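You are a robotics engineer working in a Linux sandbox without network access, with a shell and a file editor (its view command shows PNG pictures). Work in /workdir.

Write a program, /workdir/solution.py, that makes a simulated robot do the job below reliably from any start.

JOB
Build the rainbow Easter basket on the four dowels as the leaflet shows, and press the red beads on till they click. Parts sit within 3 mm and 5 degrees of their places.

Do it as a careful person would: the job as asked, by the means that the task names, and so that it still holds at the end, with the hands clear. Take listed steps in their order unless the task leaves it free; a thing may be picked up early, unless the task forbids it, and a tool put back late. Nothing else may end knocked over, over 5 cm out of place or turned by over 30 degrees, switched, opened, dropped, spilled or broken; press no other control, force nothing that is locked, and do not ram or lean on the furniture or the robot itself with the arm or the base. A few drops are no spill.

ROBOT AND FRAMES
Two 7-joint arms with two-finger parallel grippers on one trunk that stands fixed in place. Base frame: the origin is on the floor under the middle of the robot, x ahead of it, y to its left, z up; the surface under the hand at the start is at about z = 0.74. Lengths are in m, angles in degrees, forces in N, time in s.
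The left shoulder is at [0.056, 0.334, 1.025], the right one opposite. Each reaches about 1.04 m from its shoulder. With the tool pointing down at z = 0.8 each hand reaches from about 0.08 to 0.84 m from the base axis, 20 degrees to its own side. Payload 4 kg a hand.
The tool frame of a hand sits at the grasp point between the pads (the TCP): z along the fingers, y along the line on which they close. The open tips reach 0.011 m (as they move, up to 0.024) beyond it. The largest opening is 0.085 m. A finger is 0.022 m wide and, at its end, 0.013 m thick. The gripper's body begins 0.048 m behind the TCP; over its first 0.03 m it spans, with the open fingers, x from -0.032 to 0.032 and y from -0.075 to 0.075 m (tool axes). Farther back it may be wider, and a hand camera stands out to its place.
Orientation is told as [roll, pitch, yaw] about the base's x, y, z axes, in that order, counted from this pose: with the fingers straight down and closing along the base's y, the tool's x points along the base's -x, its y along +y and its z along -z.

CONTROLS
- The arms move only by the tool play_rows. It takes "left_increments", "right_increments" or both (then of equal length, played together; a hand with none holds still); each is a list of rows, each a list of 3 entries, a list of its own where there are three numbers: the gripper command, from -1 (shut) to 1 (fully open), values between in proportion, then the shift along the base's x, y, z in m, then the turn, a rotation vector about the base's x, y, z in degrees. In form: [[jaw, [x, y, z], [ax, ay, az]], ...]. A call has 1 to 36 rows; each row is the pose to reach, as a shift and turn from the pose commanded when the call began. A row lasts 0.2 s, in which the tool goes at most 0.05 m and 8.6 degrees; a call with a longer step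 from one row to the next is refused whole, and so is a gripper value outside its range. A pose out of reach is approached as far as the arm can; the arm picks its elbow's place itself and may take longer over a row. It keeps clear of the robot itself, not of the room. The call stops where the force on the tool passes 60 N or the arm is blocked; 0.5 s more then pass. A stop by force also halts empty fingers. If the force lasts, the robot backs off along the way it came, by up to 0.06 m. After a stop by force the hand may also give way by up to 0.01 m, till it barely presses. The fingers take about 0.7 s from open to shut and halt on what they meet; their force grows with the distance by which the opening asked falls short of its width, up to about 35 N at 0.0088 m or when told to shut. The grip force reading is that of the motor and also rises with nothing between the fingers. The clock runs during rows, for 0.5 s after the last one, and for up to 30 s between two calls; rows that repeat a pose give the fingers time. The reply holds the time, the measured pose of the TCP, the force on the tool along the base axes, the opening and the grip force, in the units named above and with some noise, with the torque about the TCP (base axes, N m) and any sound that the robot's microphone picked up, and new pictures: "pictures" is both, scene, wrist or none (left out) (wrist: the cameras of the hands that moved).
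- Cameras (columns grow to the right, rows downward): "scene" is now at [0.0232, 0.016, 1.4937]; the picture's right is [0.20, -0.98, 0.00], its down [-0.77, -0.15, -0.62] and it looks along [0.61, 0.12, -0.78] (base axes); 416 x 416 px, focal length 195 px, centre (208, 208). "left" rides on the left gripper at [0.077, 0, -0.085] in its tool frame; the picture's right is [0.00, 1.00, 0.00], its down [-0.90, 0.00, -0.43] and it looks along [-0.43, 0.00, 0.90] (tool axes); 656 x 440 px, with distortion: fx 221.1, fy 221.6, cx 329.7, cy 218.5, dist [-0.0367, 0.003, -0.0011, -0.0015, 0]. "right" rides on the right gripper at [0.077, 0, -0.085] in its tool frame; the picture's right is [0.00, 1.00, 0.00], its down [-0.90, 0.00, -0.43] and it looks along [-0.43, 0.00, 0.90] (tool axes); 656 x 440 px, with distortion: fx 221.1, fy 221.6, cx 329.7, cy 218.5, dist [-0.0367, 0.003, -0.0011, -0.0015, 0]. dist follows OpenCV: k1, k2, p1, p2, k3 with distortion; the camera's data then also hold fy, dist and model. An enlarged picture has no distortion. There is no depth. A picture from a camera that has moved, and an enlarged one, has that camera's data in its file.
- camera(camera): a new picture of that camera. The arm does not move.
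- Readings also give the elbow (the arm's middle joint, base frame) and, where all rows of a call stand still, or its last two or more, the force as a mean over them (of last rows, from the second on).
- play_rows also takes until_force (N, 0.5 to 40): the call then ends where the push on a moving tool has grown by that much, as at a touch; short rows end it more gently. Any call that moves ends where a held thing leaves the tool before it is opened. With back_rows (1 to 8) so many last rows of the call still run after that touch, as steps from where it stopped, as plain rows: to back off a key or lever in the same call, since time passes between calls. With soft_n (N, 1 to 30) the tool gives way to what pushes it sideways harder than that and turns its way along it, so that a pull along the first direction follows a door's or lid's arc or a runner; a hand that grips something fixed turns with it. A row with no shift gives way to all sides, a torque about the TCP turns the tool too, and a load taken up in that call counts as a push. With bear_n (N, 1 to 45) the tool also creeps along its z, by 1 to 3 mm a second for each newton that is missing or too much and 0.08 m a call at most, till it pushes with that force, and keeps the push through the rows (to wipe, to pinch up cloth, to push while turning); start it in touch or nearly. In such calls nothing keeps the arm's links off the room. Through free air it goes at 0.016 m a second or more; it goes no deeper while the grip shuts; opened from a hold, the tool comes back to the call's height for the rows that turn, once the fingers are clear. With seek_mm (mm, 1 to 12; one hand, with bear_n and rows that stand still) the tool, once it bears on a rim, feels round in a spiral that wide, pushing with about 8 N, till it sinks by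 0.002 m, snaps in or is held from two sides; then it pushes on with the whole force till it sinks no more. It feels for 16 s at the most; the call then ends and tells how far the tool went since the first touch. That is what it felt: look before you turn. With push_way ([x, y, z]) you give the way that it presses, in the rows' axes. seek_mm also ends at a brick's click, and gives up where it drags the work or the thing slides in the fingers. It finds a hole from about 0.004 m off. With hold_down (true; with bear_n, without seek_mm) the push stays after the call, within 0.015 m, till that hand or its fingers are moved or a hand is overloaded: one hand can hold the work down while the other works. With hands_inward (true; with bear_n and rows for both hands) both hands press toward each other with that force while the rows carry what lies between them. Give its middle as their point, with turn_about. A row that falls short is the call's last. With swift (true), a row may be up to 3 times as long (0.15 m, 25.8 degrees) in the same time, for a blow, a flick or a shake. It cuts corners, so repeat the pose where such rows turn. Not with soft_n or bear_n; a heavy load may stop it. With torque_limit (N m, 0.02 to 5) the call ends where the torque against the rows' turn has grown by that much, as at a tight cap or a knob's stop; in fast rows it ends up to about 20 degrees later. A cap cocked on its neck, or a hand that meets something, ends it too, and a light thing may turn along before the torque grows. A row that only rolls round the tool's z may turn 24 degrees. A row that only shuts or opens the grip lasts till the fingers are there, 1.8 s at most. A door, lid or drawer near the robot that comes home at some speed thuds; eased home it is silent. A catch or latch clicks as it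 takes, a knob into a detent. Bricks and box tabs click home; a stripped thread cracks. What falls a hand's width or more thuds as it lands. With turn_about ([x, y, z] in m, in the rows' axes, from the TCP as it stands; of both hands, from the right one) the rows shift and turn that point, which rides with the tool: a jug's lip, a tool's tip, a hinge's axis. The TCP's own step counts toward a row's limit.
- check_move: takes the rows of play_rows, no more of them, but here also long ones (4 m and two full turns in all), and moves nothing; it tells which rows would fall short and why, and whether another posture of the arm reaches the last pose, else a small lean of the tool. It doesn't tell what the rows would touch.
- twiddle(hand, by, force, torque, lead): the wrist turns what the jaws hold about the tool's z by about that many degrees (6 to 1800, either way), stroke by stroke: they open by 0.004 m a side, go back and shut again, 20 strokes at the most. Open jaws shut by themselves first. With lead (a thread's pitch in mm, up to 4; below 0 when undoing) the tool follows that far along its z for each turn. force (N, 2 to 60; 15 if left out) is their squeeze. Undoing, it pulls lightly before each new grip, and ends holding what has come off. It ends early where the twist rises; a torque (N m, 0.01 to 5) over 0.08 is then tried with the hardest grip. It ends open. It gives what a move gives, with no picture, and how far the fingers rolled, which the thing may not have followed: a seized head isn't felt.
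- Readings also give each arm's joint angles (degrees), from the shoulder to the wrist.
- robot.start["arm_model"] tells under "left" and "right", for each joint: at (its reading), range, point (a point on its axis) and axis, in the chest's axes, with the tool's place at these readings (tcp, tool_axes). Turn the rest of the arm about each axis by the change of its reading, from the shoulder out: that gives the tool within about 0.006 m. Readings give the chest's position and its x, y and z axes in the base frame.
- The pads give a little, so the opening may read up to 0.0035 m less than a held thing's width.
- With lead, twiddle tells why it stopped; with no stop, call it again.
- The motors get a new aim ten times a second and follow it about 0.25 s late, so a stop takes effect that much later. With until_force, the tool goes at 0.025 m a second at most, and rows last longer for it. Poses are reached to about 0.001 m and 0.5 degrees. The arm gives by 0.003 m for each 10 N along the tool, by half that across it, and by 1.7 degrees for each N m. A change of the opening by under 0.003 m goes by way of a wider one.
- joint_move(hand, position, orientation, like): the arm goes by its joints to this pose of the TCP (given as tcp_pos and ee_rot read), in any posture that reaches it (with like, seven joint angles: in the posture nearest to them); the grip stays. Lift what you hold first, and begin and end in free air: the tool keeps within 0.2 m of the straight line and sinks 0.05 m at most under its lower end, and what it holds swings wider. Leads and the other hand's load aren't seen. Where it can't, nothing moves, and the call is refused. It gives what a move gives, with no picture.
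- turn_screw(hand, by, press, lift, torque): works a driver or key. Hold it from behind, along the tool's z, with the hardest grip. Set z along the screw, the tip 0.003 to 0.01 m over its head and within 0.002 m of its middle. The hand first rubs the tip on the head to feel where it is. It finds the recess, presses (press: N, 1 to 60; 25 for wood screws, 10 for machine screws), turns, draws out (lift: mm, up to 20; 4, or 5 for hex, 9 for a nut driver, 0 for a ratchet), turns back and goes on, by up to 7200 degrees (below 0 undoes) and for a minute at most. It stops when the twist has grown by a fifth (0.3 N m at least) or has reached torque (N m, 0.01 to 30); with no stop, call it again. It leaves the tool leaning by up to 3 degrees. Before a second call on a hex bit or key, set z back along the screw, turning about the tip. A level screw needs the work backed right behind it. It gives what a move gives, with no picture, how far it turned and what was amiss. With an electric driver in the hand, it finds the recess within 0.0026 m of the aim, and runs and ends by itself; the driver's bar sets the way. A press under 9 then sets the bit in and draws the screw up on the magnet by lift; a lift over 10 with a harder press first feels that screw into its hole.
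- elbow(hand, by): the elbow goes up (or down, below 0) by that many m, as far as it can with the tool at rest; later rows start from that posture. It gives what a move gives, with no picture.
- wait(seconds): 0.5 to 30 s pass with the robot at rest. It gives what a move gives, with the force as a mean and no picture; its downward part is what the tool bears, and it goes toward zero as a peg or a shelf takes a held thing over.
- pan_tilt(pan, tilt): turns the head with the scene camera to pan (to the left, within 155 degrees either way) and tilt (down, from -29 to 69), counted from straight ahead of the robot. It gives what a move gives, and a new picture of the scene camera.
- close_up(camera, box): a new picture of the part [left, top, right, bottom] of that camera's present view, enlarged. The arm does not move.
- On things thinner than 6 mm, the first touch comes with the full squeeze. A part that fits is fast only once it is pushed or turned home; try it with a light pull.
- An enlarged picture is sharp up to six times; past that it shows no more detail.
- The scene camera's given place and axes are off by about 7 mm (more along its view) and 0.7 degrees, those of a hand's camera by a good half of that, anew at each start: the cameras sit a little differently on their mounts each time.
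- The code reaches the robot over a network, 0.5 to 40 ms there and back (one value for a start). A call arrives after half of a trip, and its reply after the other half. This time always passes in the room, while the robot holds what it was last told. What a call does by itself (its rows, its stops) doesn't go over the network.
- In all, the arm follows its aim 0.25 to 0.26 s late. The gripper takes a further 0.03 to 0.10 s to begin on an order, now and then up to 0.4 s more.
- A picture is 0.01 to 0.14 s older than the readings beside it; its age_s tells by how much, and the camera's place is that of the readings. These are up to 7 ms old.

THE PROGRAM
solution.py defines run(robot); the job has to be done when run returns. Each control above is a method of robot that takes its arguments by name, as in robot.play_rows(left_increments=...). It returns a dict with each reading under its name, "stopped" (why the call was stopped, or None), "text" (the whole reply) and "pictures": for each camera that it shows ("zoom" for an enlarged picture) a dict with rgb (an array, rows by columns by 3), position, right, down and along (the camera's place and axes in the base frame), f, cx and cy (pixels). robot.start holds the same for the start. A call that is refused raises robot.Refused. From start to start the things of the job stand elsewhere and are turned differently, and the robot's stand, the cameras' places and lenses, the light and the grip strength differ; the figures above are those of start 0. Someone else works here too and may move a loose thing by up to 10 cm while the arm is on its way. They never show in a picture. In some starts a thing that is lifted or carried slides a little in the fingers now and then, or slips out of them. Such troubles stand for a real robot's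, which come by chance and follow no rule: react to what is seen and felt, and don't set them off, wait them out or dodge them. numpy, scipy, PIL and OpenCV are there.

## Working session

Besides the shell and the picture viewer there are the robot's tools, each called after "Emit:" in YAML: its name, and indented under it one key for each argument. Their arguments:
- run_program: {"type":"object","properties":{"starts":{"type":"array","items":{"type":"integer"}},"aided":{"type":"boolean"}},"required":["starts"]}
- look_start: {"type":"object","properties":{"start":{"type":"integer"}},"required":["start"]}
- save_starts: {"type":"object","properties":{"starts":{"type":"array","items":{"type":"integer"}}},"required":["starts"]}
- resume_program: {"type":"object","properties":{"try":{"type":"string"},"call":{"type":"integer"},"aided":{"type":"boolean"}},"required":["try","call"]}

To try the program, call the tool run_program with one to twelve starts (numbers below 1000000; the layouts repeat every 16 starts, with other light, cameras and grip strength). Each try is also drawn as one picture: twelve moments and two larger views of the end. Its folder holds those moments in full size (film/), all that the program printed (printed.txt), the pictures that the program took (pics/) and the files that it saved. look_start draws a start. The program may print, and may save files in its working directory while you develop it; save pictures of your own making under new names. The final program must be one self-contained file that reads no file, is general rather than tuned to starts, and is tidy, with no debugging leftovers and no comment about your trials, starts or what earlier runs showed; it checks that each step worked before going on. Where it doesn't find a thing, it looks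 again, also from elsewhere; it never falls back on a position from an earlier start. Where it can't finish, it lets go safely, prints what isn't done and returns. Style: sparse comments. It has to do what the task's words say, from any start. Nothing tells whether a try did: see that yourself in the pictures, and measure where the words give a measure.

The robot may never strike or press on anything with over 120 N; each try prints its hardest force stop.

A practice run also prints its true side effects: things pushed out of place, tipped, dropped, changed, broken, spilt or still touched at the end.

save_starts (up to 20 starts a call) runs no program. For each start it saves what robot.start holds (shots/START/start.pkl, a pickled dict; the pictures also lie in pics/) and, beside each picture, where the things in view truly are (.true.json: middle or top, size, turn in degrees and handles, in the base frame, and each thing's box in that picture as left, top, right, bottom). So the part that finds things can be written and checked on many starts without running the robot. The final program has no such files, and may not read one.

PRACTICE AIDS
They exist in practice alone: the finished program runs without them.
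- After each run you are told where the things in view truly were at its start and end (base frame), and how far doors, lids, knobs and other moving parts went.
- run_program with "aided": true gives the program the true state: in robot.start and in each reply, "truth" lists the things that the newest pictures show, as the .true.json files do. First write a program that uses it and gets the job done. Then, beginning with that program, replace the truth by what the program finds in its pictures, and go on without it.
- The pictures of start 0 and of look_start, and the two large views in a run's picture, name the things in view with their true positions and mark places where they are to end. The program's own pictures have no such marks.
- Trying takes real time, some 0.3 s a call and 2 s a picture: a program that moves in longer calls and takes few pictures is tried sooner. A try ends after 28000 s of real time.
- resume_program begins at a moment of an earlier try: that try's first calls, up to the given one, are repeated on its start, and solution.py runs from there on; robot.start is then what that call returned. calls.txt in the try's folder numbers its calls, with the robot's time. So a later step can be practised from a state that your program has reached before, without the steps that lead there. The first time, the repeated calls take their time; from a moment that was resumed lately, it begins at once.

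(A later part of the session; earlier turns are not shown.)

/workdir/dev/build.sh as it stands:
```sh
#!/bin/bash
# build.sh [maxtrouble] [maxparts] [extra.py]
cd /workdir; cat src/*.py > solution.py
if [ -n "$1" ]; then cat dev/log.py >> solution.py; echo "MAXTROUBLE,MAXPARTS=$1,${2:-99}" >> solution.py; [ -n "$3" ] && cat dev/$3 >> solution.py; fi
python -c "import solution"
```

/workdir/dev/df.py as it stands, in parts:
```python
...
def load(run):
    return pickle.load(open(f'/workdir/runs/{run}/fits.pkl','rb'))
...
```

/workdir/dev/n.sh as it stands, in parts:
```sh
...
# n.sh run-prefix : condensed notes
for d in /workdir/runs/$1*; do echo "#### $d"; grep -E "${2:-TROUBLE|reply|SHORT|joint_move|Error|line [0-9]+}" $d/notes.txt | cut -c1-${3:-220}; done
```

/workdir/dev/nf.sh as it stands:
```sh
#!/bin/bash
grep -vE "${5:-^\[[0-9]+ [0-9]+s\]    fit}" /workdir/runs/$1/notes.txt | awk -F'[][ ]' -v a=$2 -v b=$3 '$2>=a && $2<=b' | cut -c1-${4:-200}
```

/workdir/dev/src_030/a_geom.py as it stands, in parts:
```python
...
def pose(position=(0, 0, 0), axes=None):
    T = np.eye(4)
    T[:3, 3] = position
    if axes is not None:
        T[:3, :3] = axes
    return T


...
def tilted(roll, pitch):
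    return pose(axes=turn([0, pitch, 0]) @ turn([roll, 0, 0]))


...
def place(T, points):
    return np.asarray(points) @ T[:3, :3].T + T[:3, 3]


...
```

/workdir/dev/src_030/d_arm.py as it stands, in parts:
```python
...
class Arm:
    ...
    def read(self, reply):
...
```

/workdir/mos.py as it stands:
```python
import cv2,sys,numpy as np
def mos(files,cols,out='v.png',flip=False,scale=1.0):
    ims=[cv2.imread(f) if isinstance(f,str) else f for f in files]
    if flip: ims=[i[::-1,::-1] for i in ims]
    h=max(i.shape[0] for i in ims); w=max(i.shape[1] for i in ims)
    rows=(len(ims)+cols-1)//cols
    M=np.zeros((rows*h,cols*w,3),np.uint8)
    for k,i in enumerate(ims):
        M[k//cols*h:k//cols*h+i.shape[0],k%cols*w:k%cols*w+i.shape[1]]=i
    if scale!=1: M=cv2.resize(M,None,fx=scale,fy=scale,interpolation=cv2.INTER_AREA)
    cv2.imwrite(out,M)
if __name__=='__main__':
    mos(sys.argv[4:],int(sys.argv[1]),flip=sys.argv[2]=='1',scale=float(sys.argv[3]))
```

View /workdir/runs/030_start156/film.png

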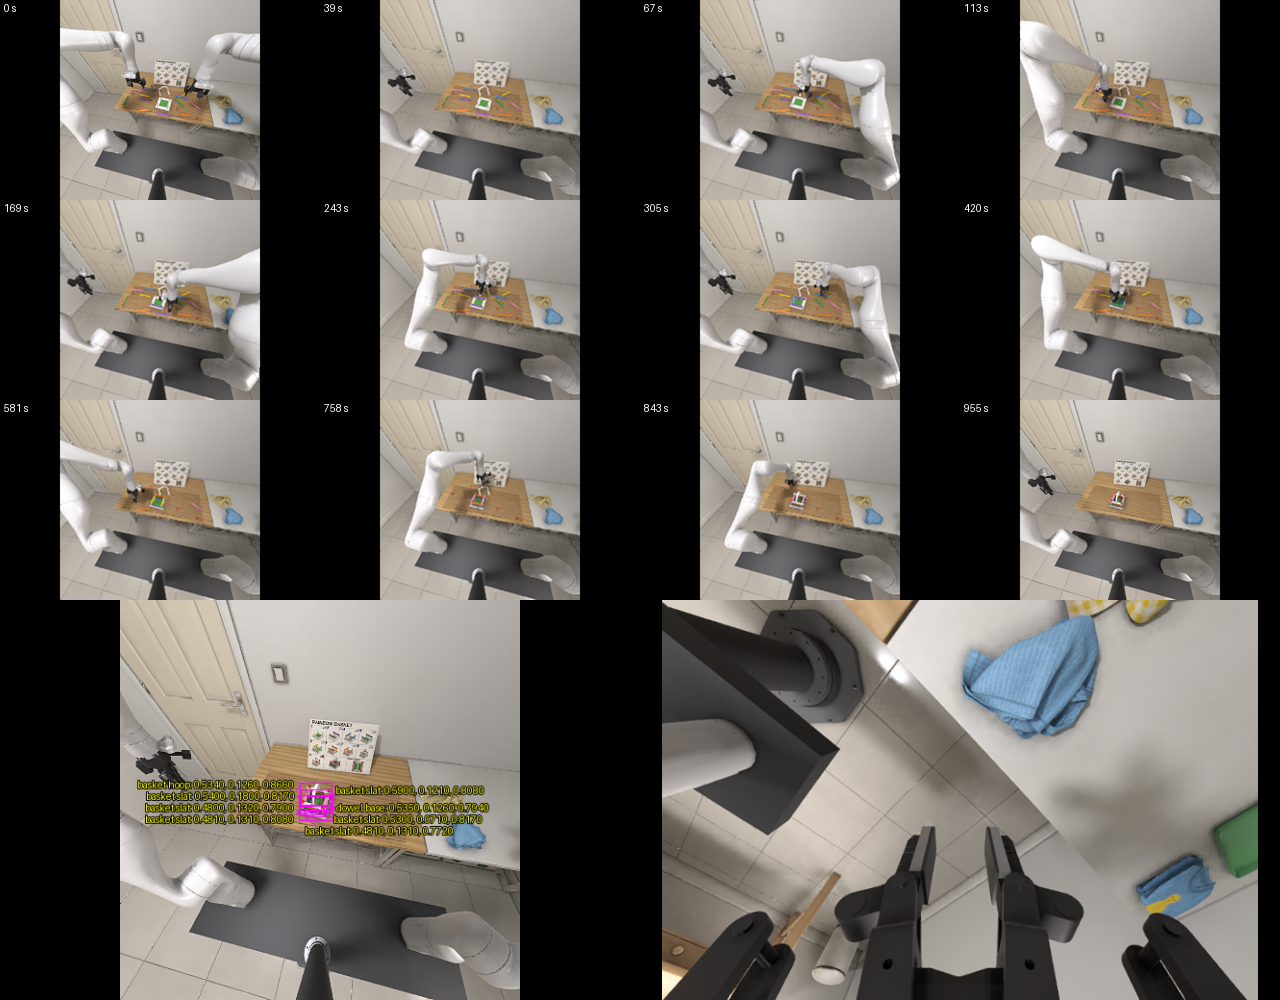

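Emit:
look_start:
  start: 156

```text
time_s: 0.0
left_tcp_pos: [0.4664, 0.2788, 1.0308]
left_ee_rot: [0.0, 0.0, 0.0]
left_wrist_force: [0.5, 1.4, 0.7]
left_wrist_torque: [0.01, 0.03, 0.03]
left_gripper_width: 0.0851
left_finger_force: 0.1
left_joint angles: [-36.7, 28.7, -67.7, 90.4, 26.9, 79.1, 146.3]
left_elbow: [0.215, 0.4554, 1.3968]
right_tcp_pos: [0.4341, -0.1516, 1.0536]
right_ee_rot: [0.0, 0.0, 0.0]
right_wrist_force: [-0.7, 0.1, 0.3]
right_wrist_torque: [-0.02, -0.01, 0.0]
right_gripper_width: 0.0853
right_finger_force: 0.1
right_joint angles: [-4.1, 19.3, -41.1, 86.8, 12.8, 78.7, 142.1]
right_elbow: [0.1924, -0.3455, 1.4232]
chest position: [-0.0002, -0.0, 1.0247]
chest axes: [[1.0, 0.0004, 0.0], [-0.0004, 1.0, 0.0], [0.0, 0.0, 1.0]]
head pan, tilt: [10.8, 53.0]
pictures: runs/031_start156/pics/000_scene.png, runs/031_start156/pics/000_right.png, runs/031_start156/pics/000_left.png
```

```bash
cd /workdir && ls pics | head -20; ls runs/030_start156/pics | wc -l; ls runs/030_start156/film; ls runs/00[0-3]* | head -40
```

```text
282
00_0s.png
01_39s.png
02_67s.png
03_113s.png
04_169s.png
05_243s.png
06_305s.png
07_420s.png
08_581s.png
09_758s.png
10_843s.png
11_955s.png
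runs/002_start0:
calls.txt
film.png
pics
printed.txt
solution.py

runs/003_start0:
calls.txt
film.png
printed.txt
solution.py
```

```bash
cd /workdir && ls runs/002_start0/pics runs/001*/pics 2>/dev/null; cat runs/002_start0/calls.txt | head -20; python -c "
import cv2,numpy as np
a=[cv2.imread(f'runs/031_start156/pics/000_{n}.png') for n in ('scene','right')]
print([x.shape for x in a])
a[0]=cv2.resize(a[0],(880,880),interpolation=cv2.INTER_CUBIC); a[1]=cv2.resize(a[1],None,fx=880/a[1].shape[0],fy=880/a[1].shape[0])
cv2.imwrite('v.png',np.hstack(a))"
```

```text
runs/002_start0/pics:
001_zoom.png
1 0.1 s close_up
2 0.1 s close_up
3 0.1 s close_up
4 3.5 s joint_move
5 3.5 s camera
6 3.5 s close_up
[(416, 416, 3), (440, 656, 3)]
```

View /workdir/v.png

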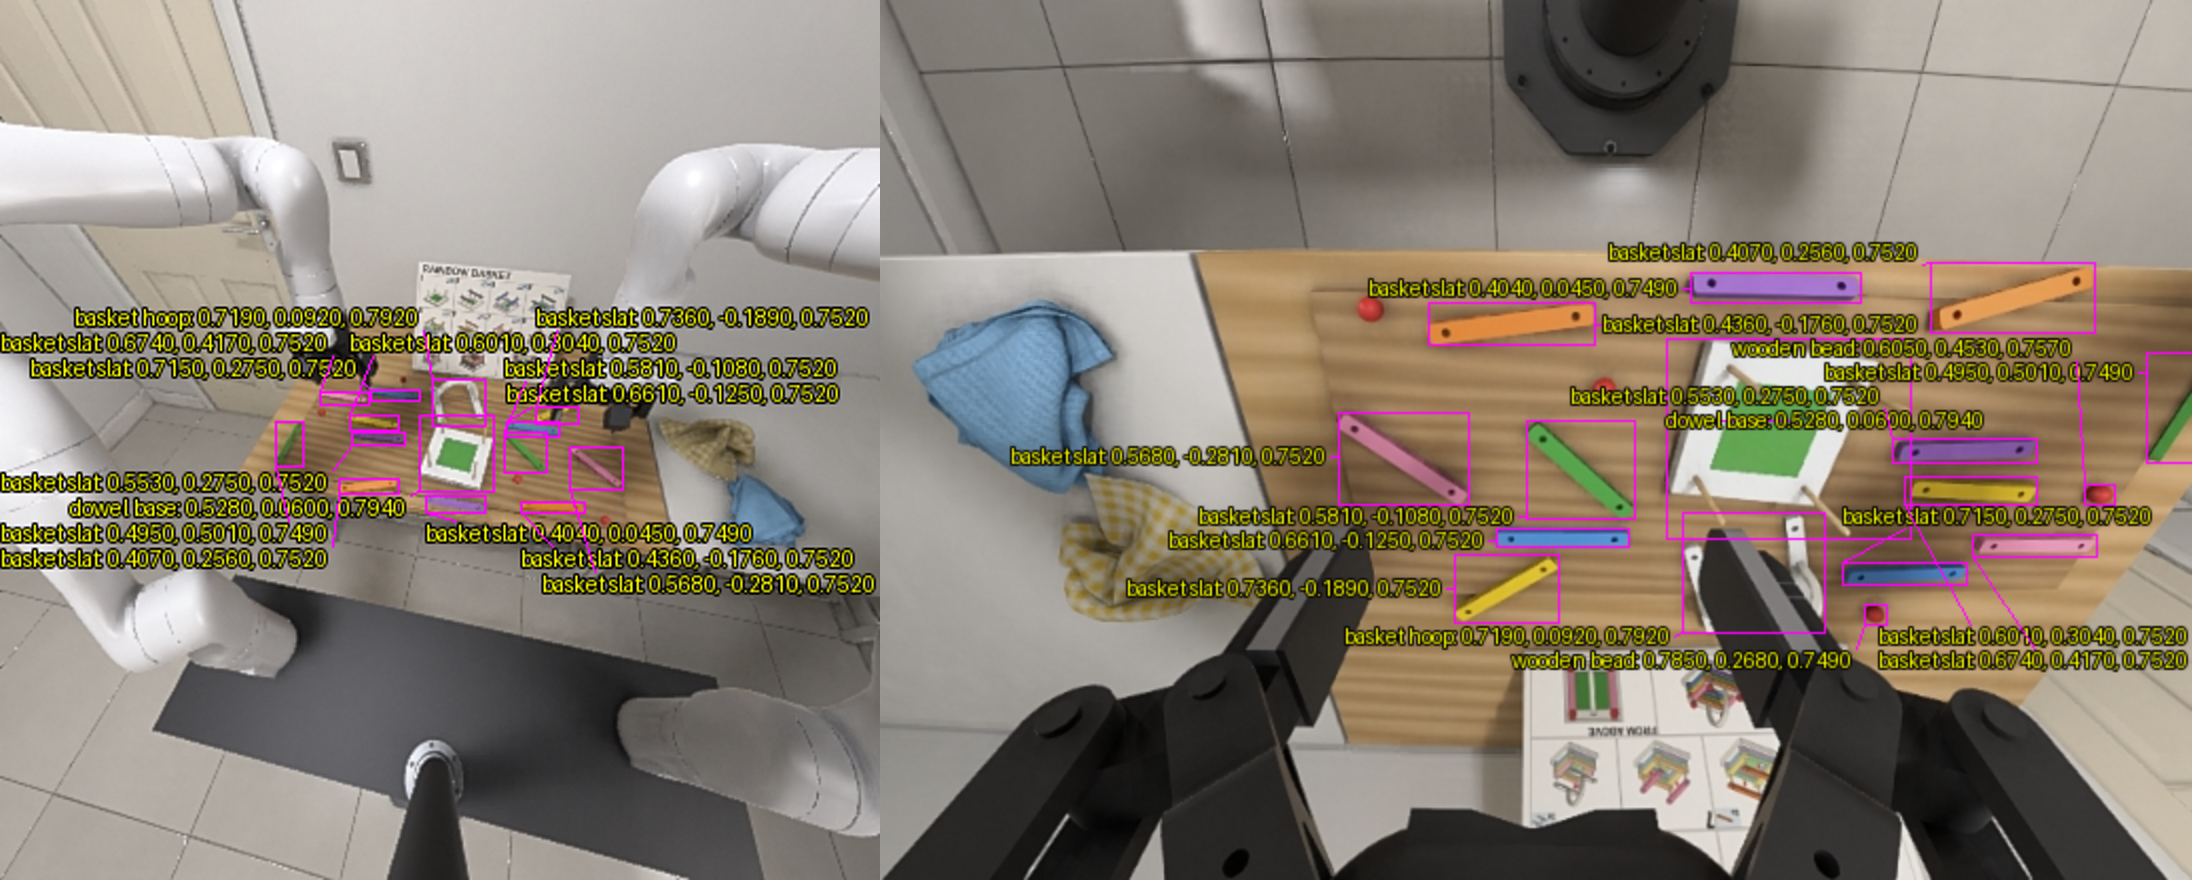

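```bash
cd /workdir && ls runs/002_start0/pics runs/00[1-6]*/ | head -60; find . -name "*.png" -newer start0 -path "*runs/00[1-4]*" | grep -v film | head -30
```

```text
runs/002_start0/:
calls.txt
film.png
pics
printed.txt
solution.py

runs/002_start0/pics:
001_zoom.png

runs/003_start0/:
calls.txt
film.png
printed.txt
solution.py

runs/004_start0/:
calls.txt
film.png
log.pkl
printed.txt
solution.py

runs/005_start0/:
calls.txt
film.png
printed.txt
solution.py

runs/006_start0/:
calls.txt
film.png
log.pkl
printed.txt
solution.py
```

View /workdir/runs/002_start0/pics/001_zoom.png

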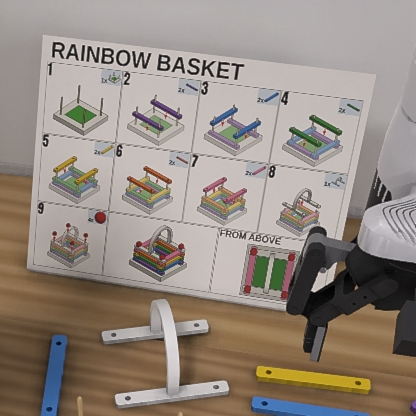

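```bash
cd /workdir && ls runs/030_start156/pics | sort -n | head -50 | tr '\n' ' '; cat > dev/leaf.py <<'EOF'
from lib import *
import json,re,glob,os
ims=[]
for run in ['030_start144','030_start145','030_start146','030_start147','030_start148','021_start133','030_start150','021_start135','021_start136','021_start137','030_start154','030_start139','030_start156','030_start141','030_start142','030_start143']:
    d='/workdir/runs/'+run
    p=np.array(re.search(r'leaflet \[([^\]]*)\]',open(d+'/notes.txt').read())[1].split(),float)
    T=pose(p)@tilted(0,23)
    g=np.stack(np.meshgrid(np.linspace(.22,-.22,480),np.linspace(.31,0,338)),-1); P=place(T,np.c_[np.zeros(g.size//2),g.reshape(-1,2)])
    best=(0,None)
    for f in glob.glob(d+'/pics/*.json'):
        if 'true' in f or 'zoom' in f or 'scene' in f: continue
        j=json.load(open(f)); 
        A=np.array([j['right'],j['down'],j['along']]); L=(P[::97]-j['position'])@A.T
        x,y=L[:,0]/L[:,2],L[:,1]/L[:,2]; ok=(L[:,2]>0)&(abs(x)<1.5)&(y>-1.05)&(y<.15)
        s=ok.mean()**4/np.linalg.norm(place(T,[0,0,.15])-j['position'])
        if s>best[0]: best=(s,f,j,A)
    s,f,j,A=best; L=(P-j['position'])@A.T; x,y=L[:,0]/L[:,2],L[:,1]/L[:,2]; r=x*x+y*y; k=1+r*(j['dist'][0]+r*j['dist'][1])
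    uv=np.c_[j['f']*x*k+j['cx'],j['fy']*y*k+j['cy']].reshape(338,480,2).astype(np.float32)
    im=cv2.remap(cv2.imread(f.replace('.json','.png')),uv,None,cv2.INTER_CUBIC); cv2.putText(im,run[9:],(3,18),0,.6,(0,0,255),2); ims.append(im)
cv2.imwrite('/workdir/v.png',np.vstack([np.hstack(ims[i:i+4]) for i in range(0,16,4)]))
EOF
cd dev && python leaf.py
```

```text
000_left.json 000_left.png 000_right.json 000_right.png 000_scene.json 000_scene.png 007_left.json 007_left.png 010_left.json 010_left.png 014_left.json 014_left.png 018_left.json 018_left.png 021_left.json 021_left.png 025_left.json 025_left.png 030_right.json 030_right.png 034_right.json 034_right.png 037_right.json 037_right.png 041_right.json 041_right.png 044_right.json 044_right.png 048_right.json 048_right.png 052_right.json 052_right.png 055_right.json 055_right.png 059_right.json 059_right.png 062_right.json 062_right.png 066_right.json 066_right.png 070_right.json 070_right.png 073_right.json 073_right.png 080_left.json 080_left.png 083_left.json 083_left.png 087_zoom.json 087_zoom.png 
```

View /workdir/v.png

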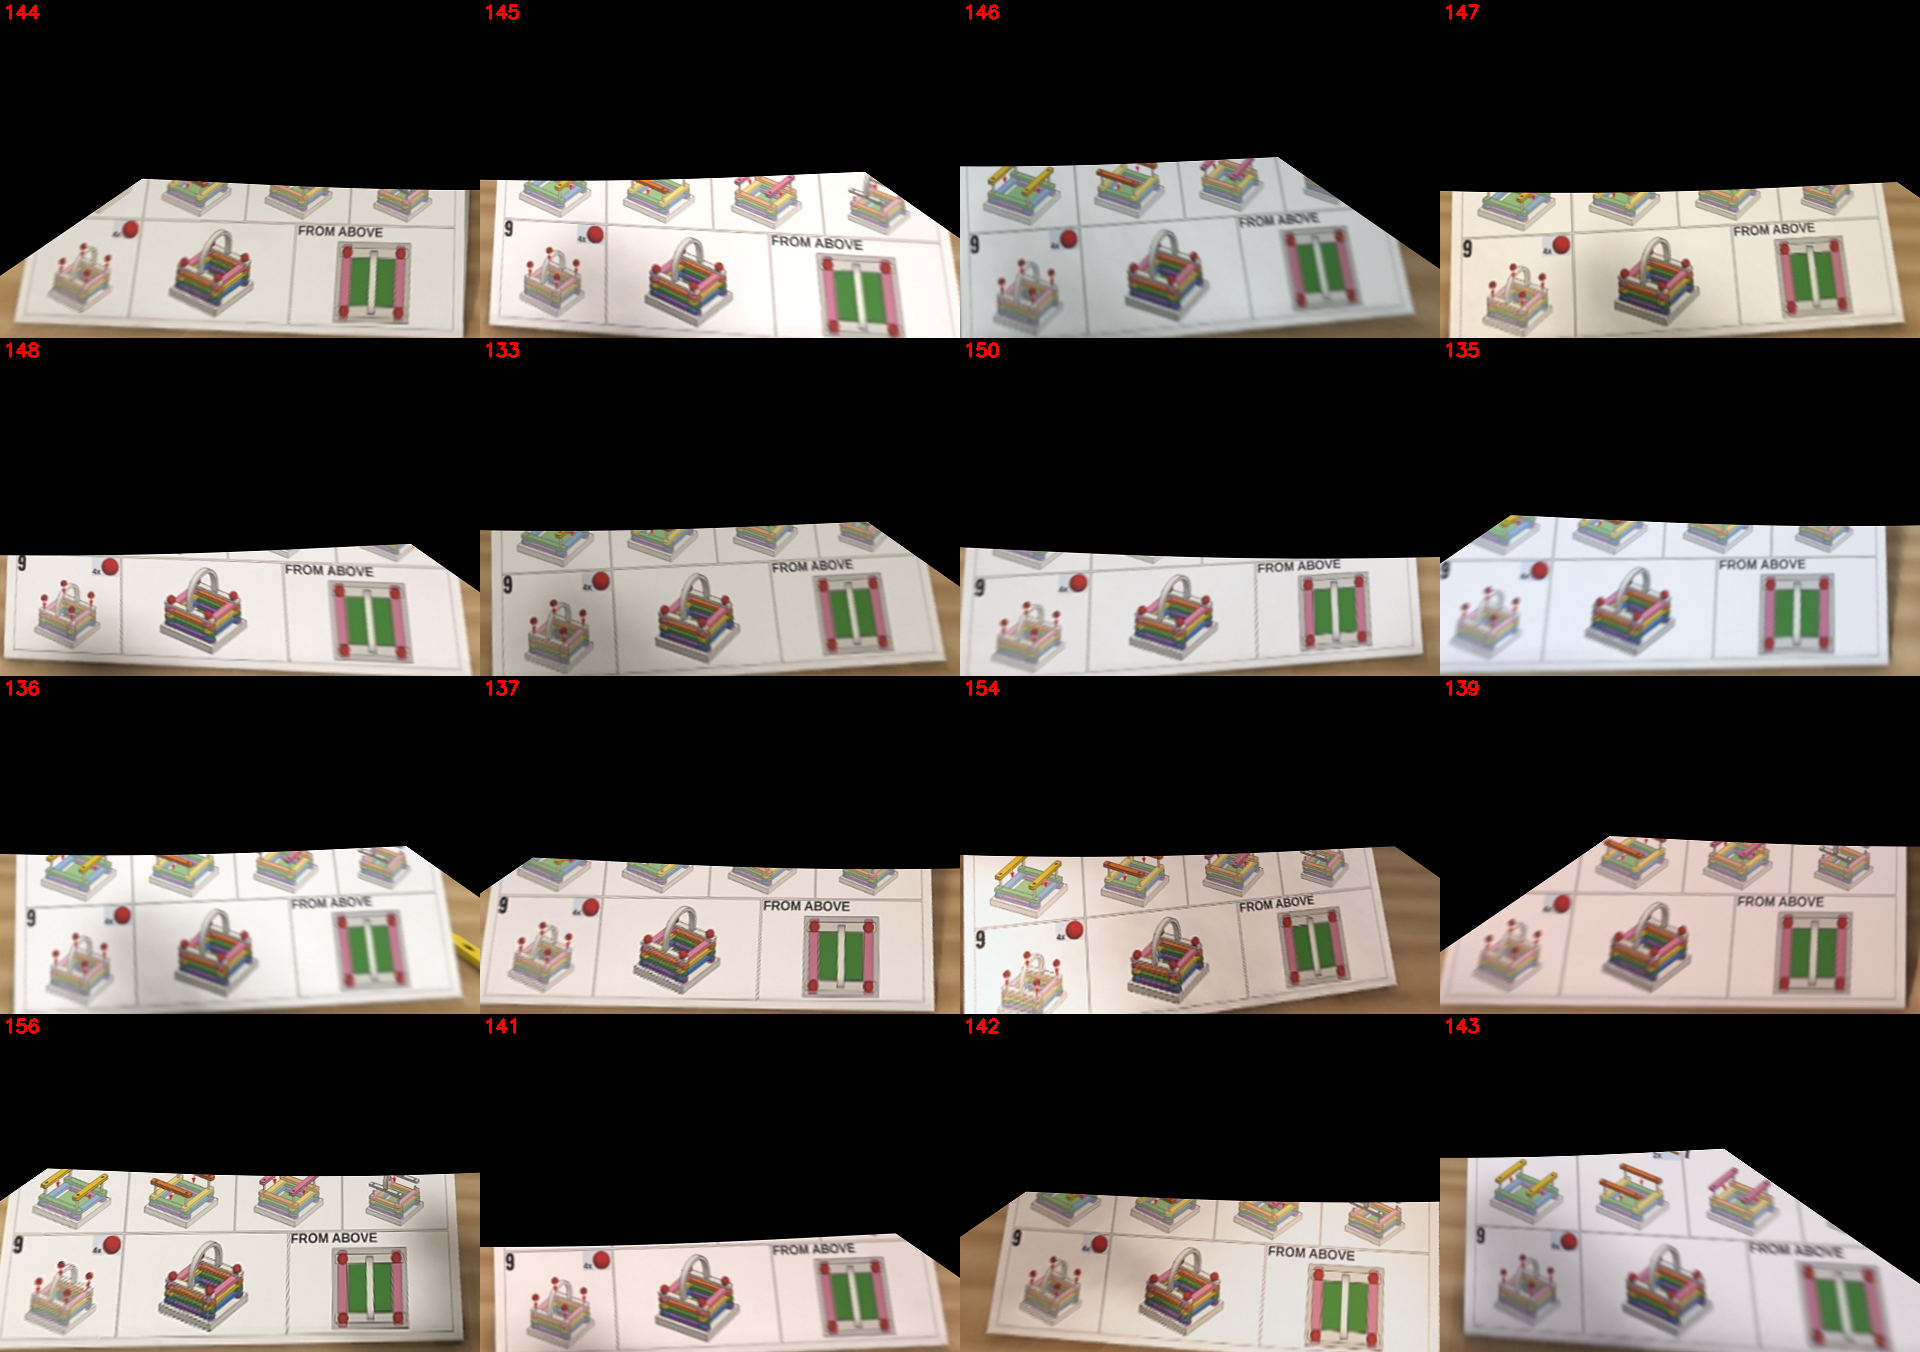

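```bash
cd /workdir && dev/nf.sh 030_start150 110 165 190 'xxxx' | head -30; dev/build.sh; awk 'length>120{print FILENAME": "FNR}' solution.py; python -m pyflakes solution.py 2>&1 | head; python - <<'EOF'
import ast,re,collections
s=open('/workdir/solution.py').read(); t=ast.parse(s)
names=collections.Counter(re.findall(r'[A-Za-z_]\w*',s))
for n in ast.walk(t):
    if isinstance(n,(ast.FunctionDef,ast.ClassDef)) and names[n.name]<2: print('unused',n.name)
    if isinstance(n,ast.Name) and isinstance(n.ctx,ast.Store) and names[n.id]<2: print('unused',n.id)
    if isinstance(n,ast.FunctionDef):
        used={m.id for m in ast.walk(n) if isinstance(m,ast.Name) and isinstance(m.ctx,ast.Load)}
        for a in n.args.args:
            if a.arg not in used and a.arg not in('self','cls'): print('arg',n.name,a.arg)
        for m in ast.walk(n):
            if isinstance(m,ast.Name) and isinstance(m.ctx,ast.Store) and m.id not in used and m.id!='_': print('local',n.name,m.id)
print(len(s.splitlines())); print([l.strip() for l in s.splitlines() if '#' in l and '----' not in l])
EOF
```

```text
[110 162s] sink left 1.2 left at [0.3627 0.2003 0.7938] F[ 0.8 -0.4 -0.2] w0.018
[112 165s] seat True
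[114 166s]    fit purple slat pics[115] q=0.99 d=[ 0.6  0.5 -0.6] r=[-0.1 -0.7 -0.1]
[114 166s] ====== blue 2
[114 166s] grasp blue slat [0.6367 0.5207 0.752 ] y8.0 rp[ 0. -0.] left direct=True lean[ 0. -0.] off0.000 bite3.0 room14 span0.0180 tw-10 0.0s
[120 173s]    fit blue slat pics[118, 121] q=0.97 d=[-0.3 -0.5 -0.2] r=[0.4 0.3 0.3]
[120 173s] grasp blue slat [0.6365 0.5202 0.7525] y8.3 rp[ 0. -0.] left direct=True lean[ 0. -0.] off0.000 bite3.5 room14 span0.0180 tw-10 0.0s
[123 176s]    fit blue slat pics[124] q=1.00 d=[ 0.2  0.2 -0. ] r=[ 0. -0.  0.]
[126 180s] shift left at [0.6383 0.5206 0.7803] F[-0.3  0.1  0.2] w0.0321 by [ 0.      0.     -0.0131]
[127 181s] TROUBLE in pick the fingers missed the blue slat
[133 189s]    fit green base pics[134] q=0.91 d=[-0.3  0.2 -0. ] r=[-0.   0.  -0.1]
[148 208s] survey 15 parts leaflet [0.8031 0.1244 0.74  ] 9.5s bl[0.575 0.544] bl[ 0.611 -0.026] gr[0.395 0.374] gr[0.741 0.086] ye[ 0.663 -0.048] ye[0.675 0.324] or[0.449 0.374] or[ 0.355 -
[148 208s] ====== blue 2
[148 208s] grasp blue slat [ 0.6111 -0.0256  0.752 ] y88.0 rp[ 0. -0.] left direct=True lean[ 0. -0.] off0.000 bite3.0 room14 span0.0180 tw-59 0.1s
[157 231s]    fit blue slat pics[155, 158] q=0.97 d=[1.1 0.6 0.3] r=[ 0.5 -0.2  1.9]
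[157 231s] grasp blue slat [ 0.6105 -0.0245  0.7525] y89.9 rp[ 0. -0.] left direct=True lean[ 0. -0.] off0.000 bite3.5 room14 span0.0180 tw-57 0.0s
[160 235s]    fit blue slat pics[161] q=1.00 d=[-0.2 -0.   0. ] r=[-0. -0. -0.]
python3.13: No module named pyflakes
unused __str__
arg guesses points
arg laid hold
arg section axes
arg section axes
arg section offset
1562
['# Short sides count for more than their length: they alone fix a slat lengthwise.', '# The edge lies where the colour is halfway between its two sides.', "# It may have to be raked off the board's edge, which takes a finger's corner at the slat's end.", "# Wrist twist, the spot's place in the tool frame, and lean.", "# How far ahead of the base, how far to the arm's side of it, and the forward lean."]
```

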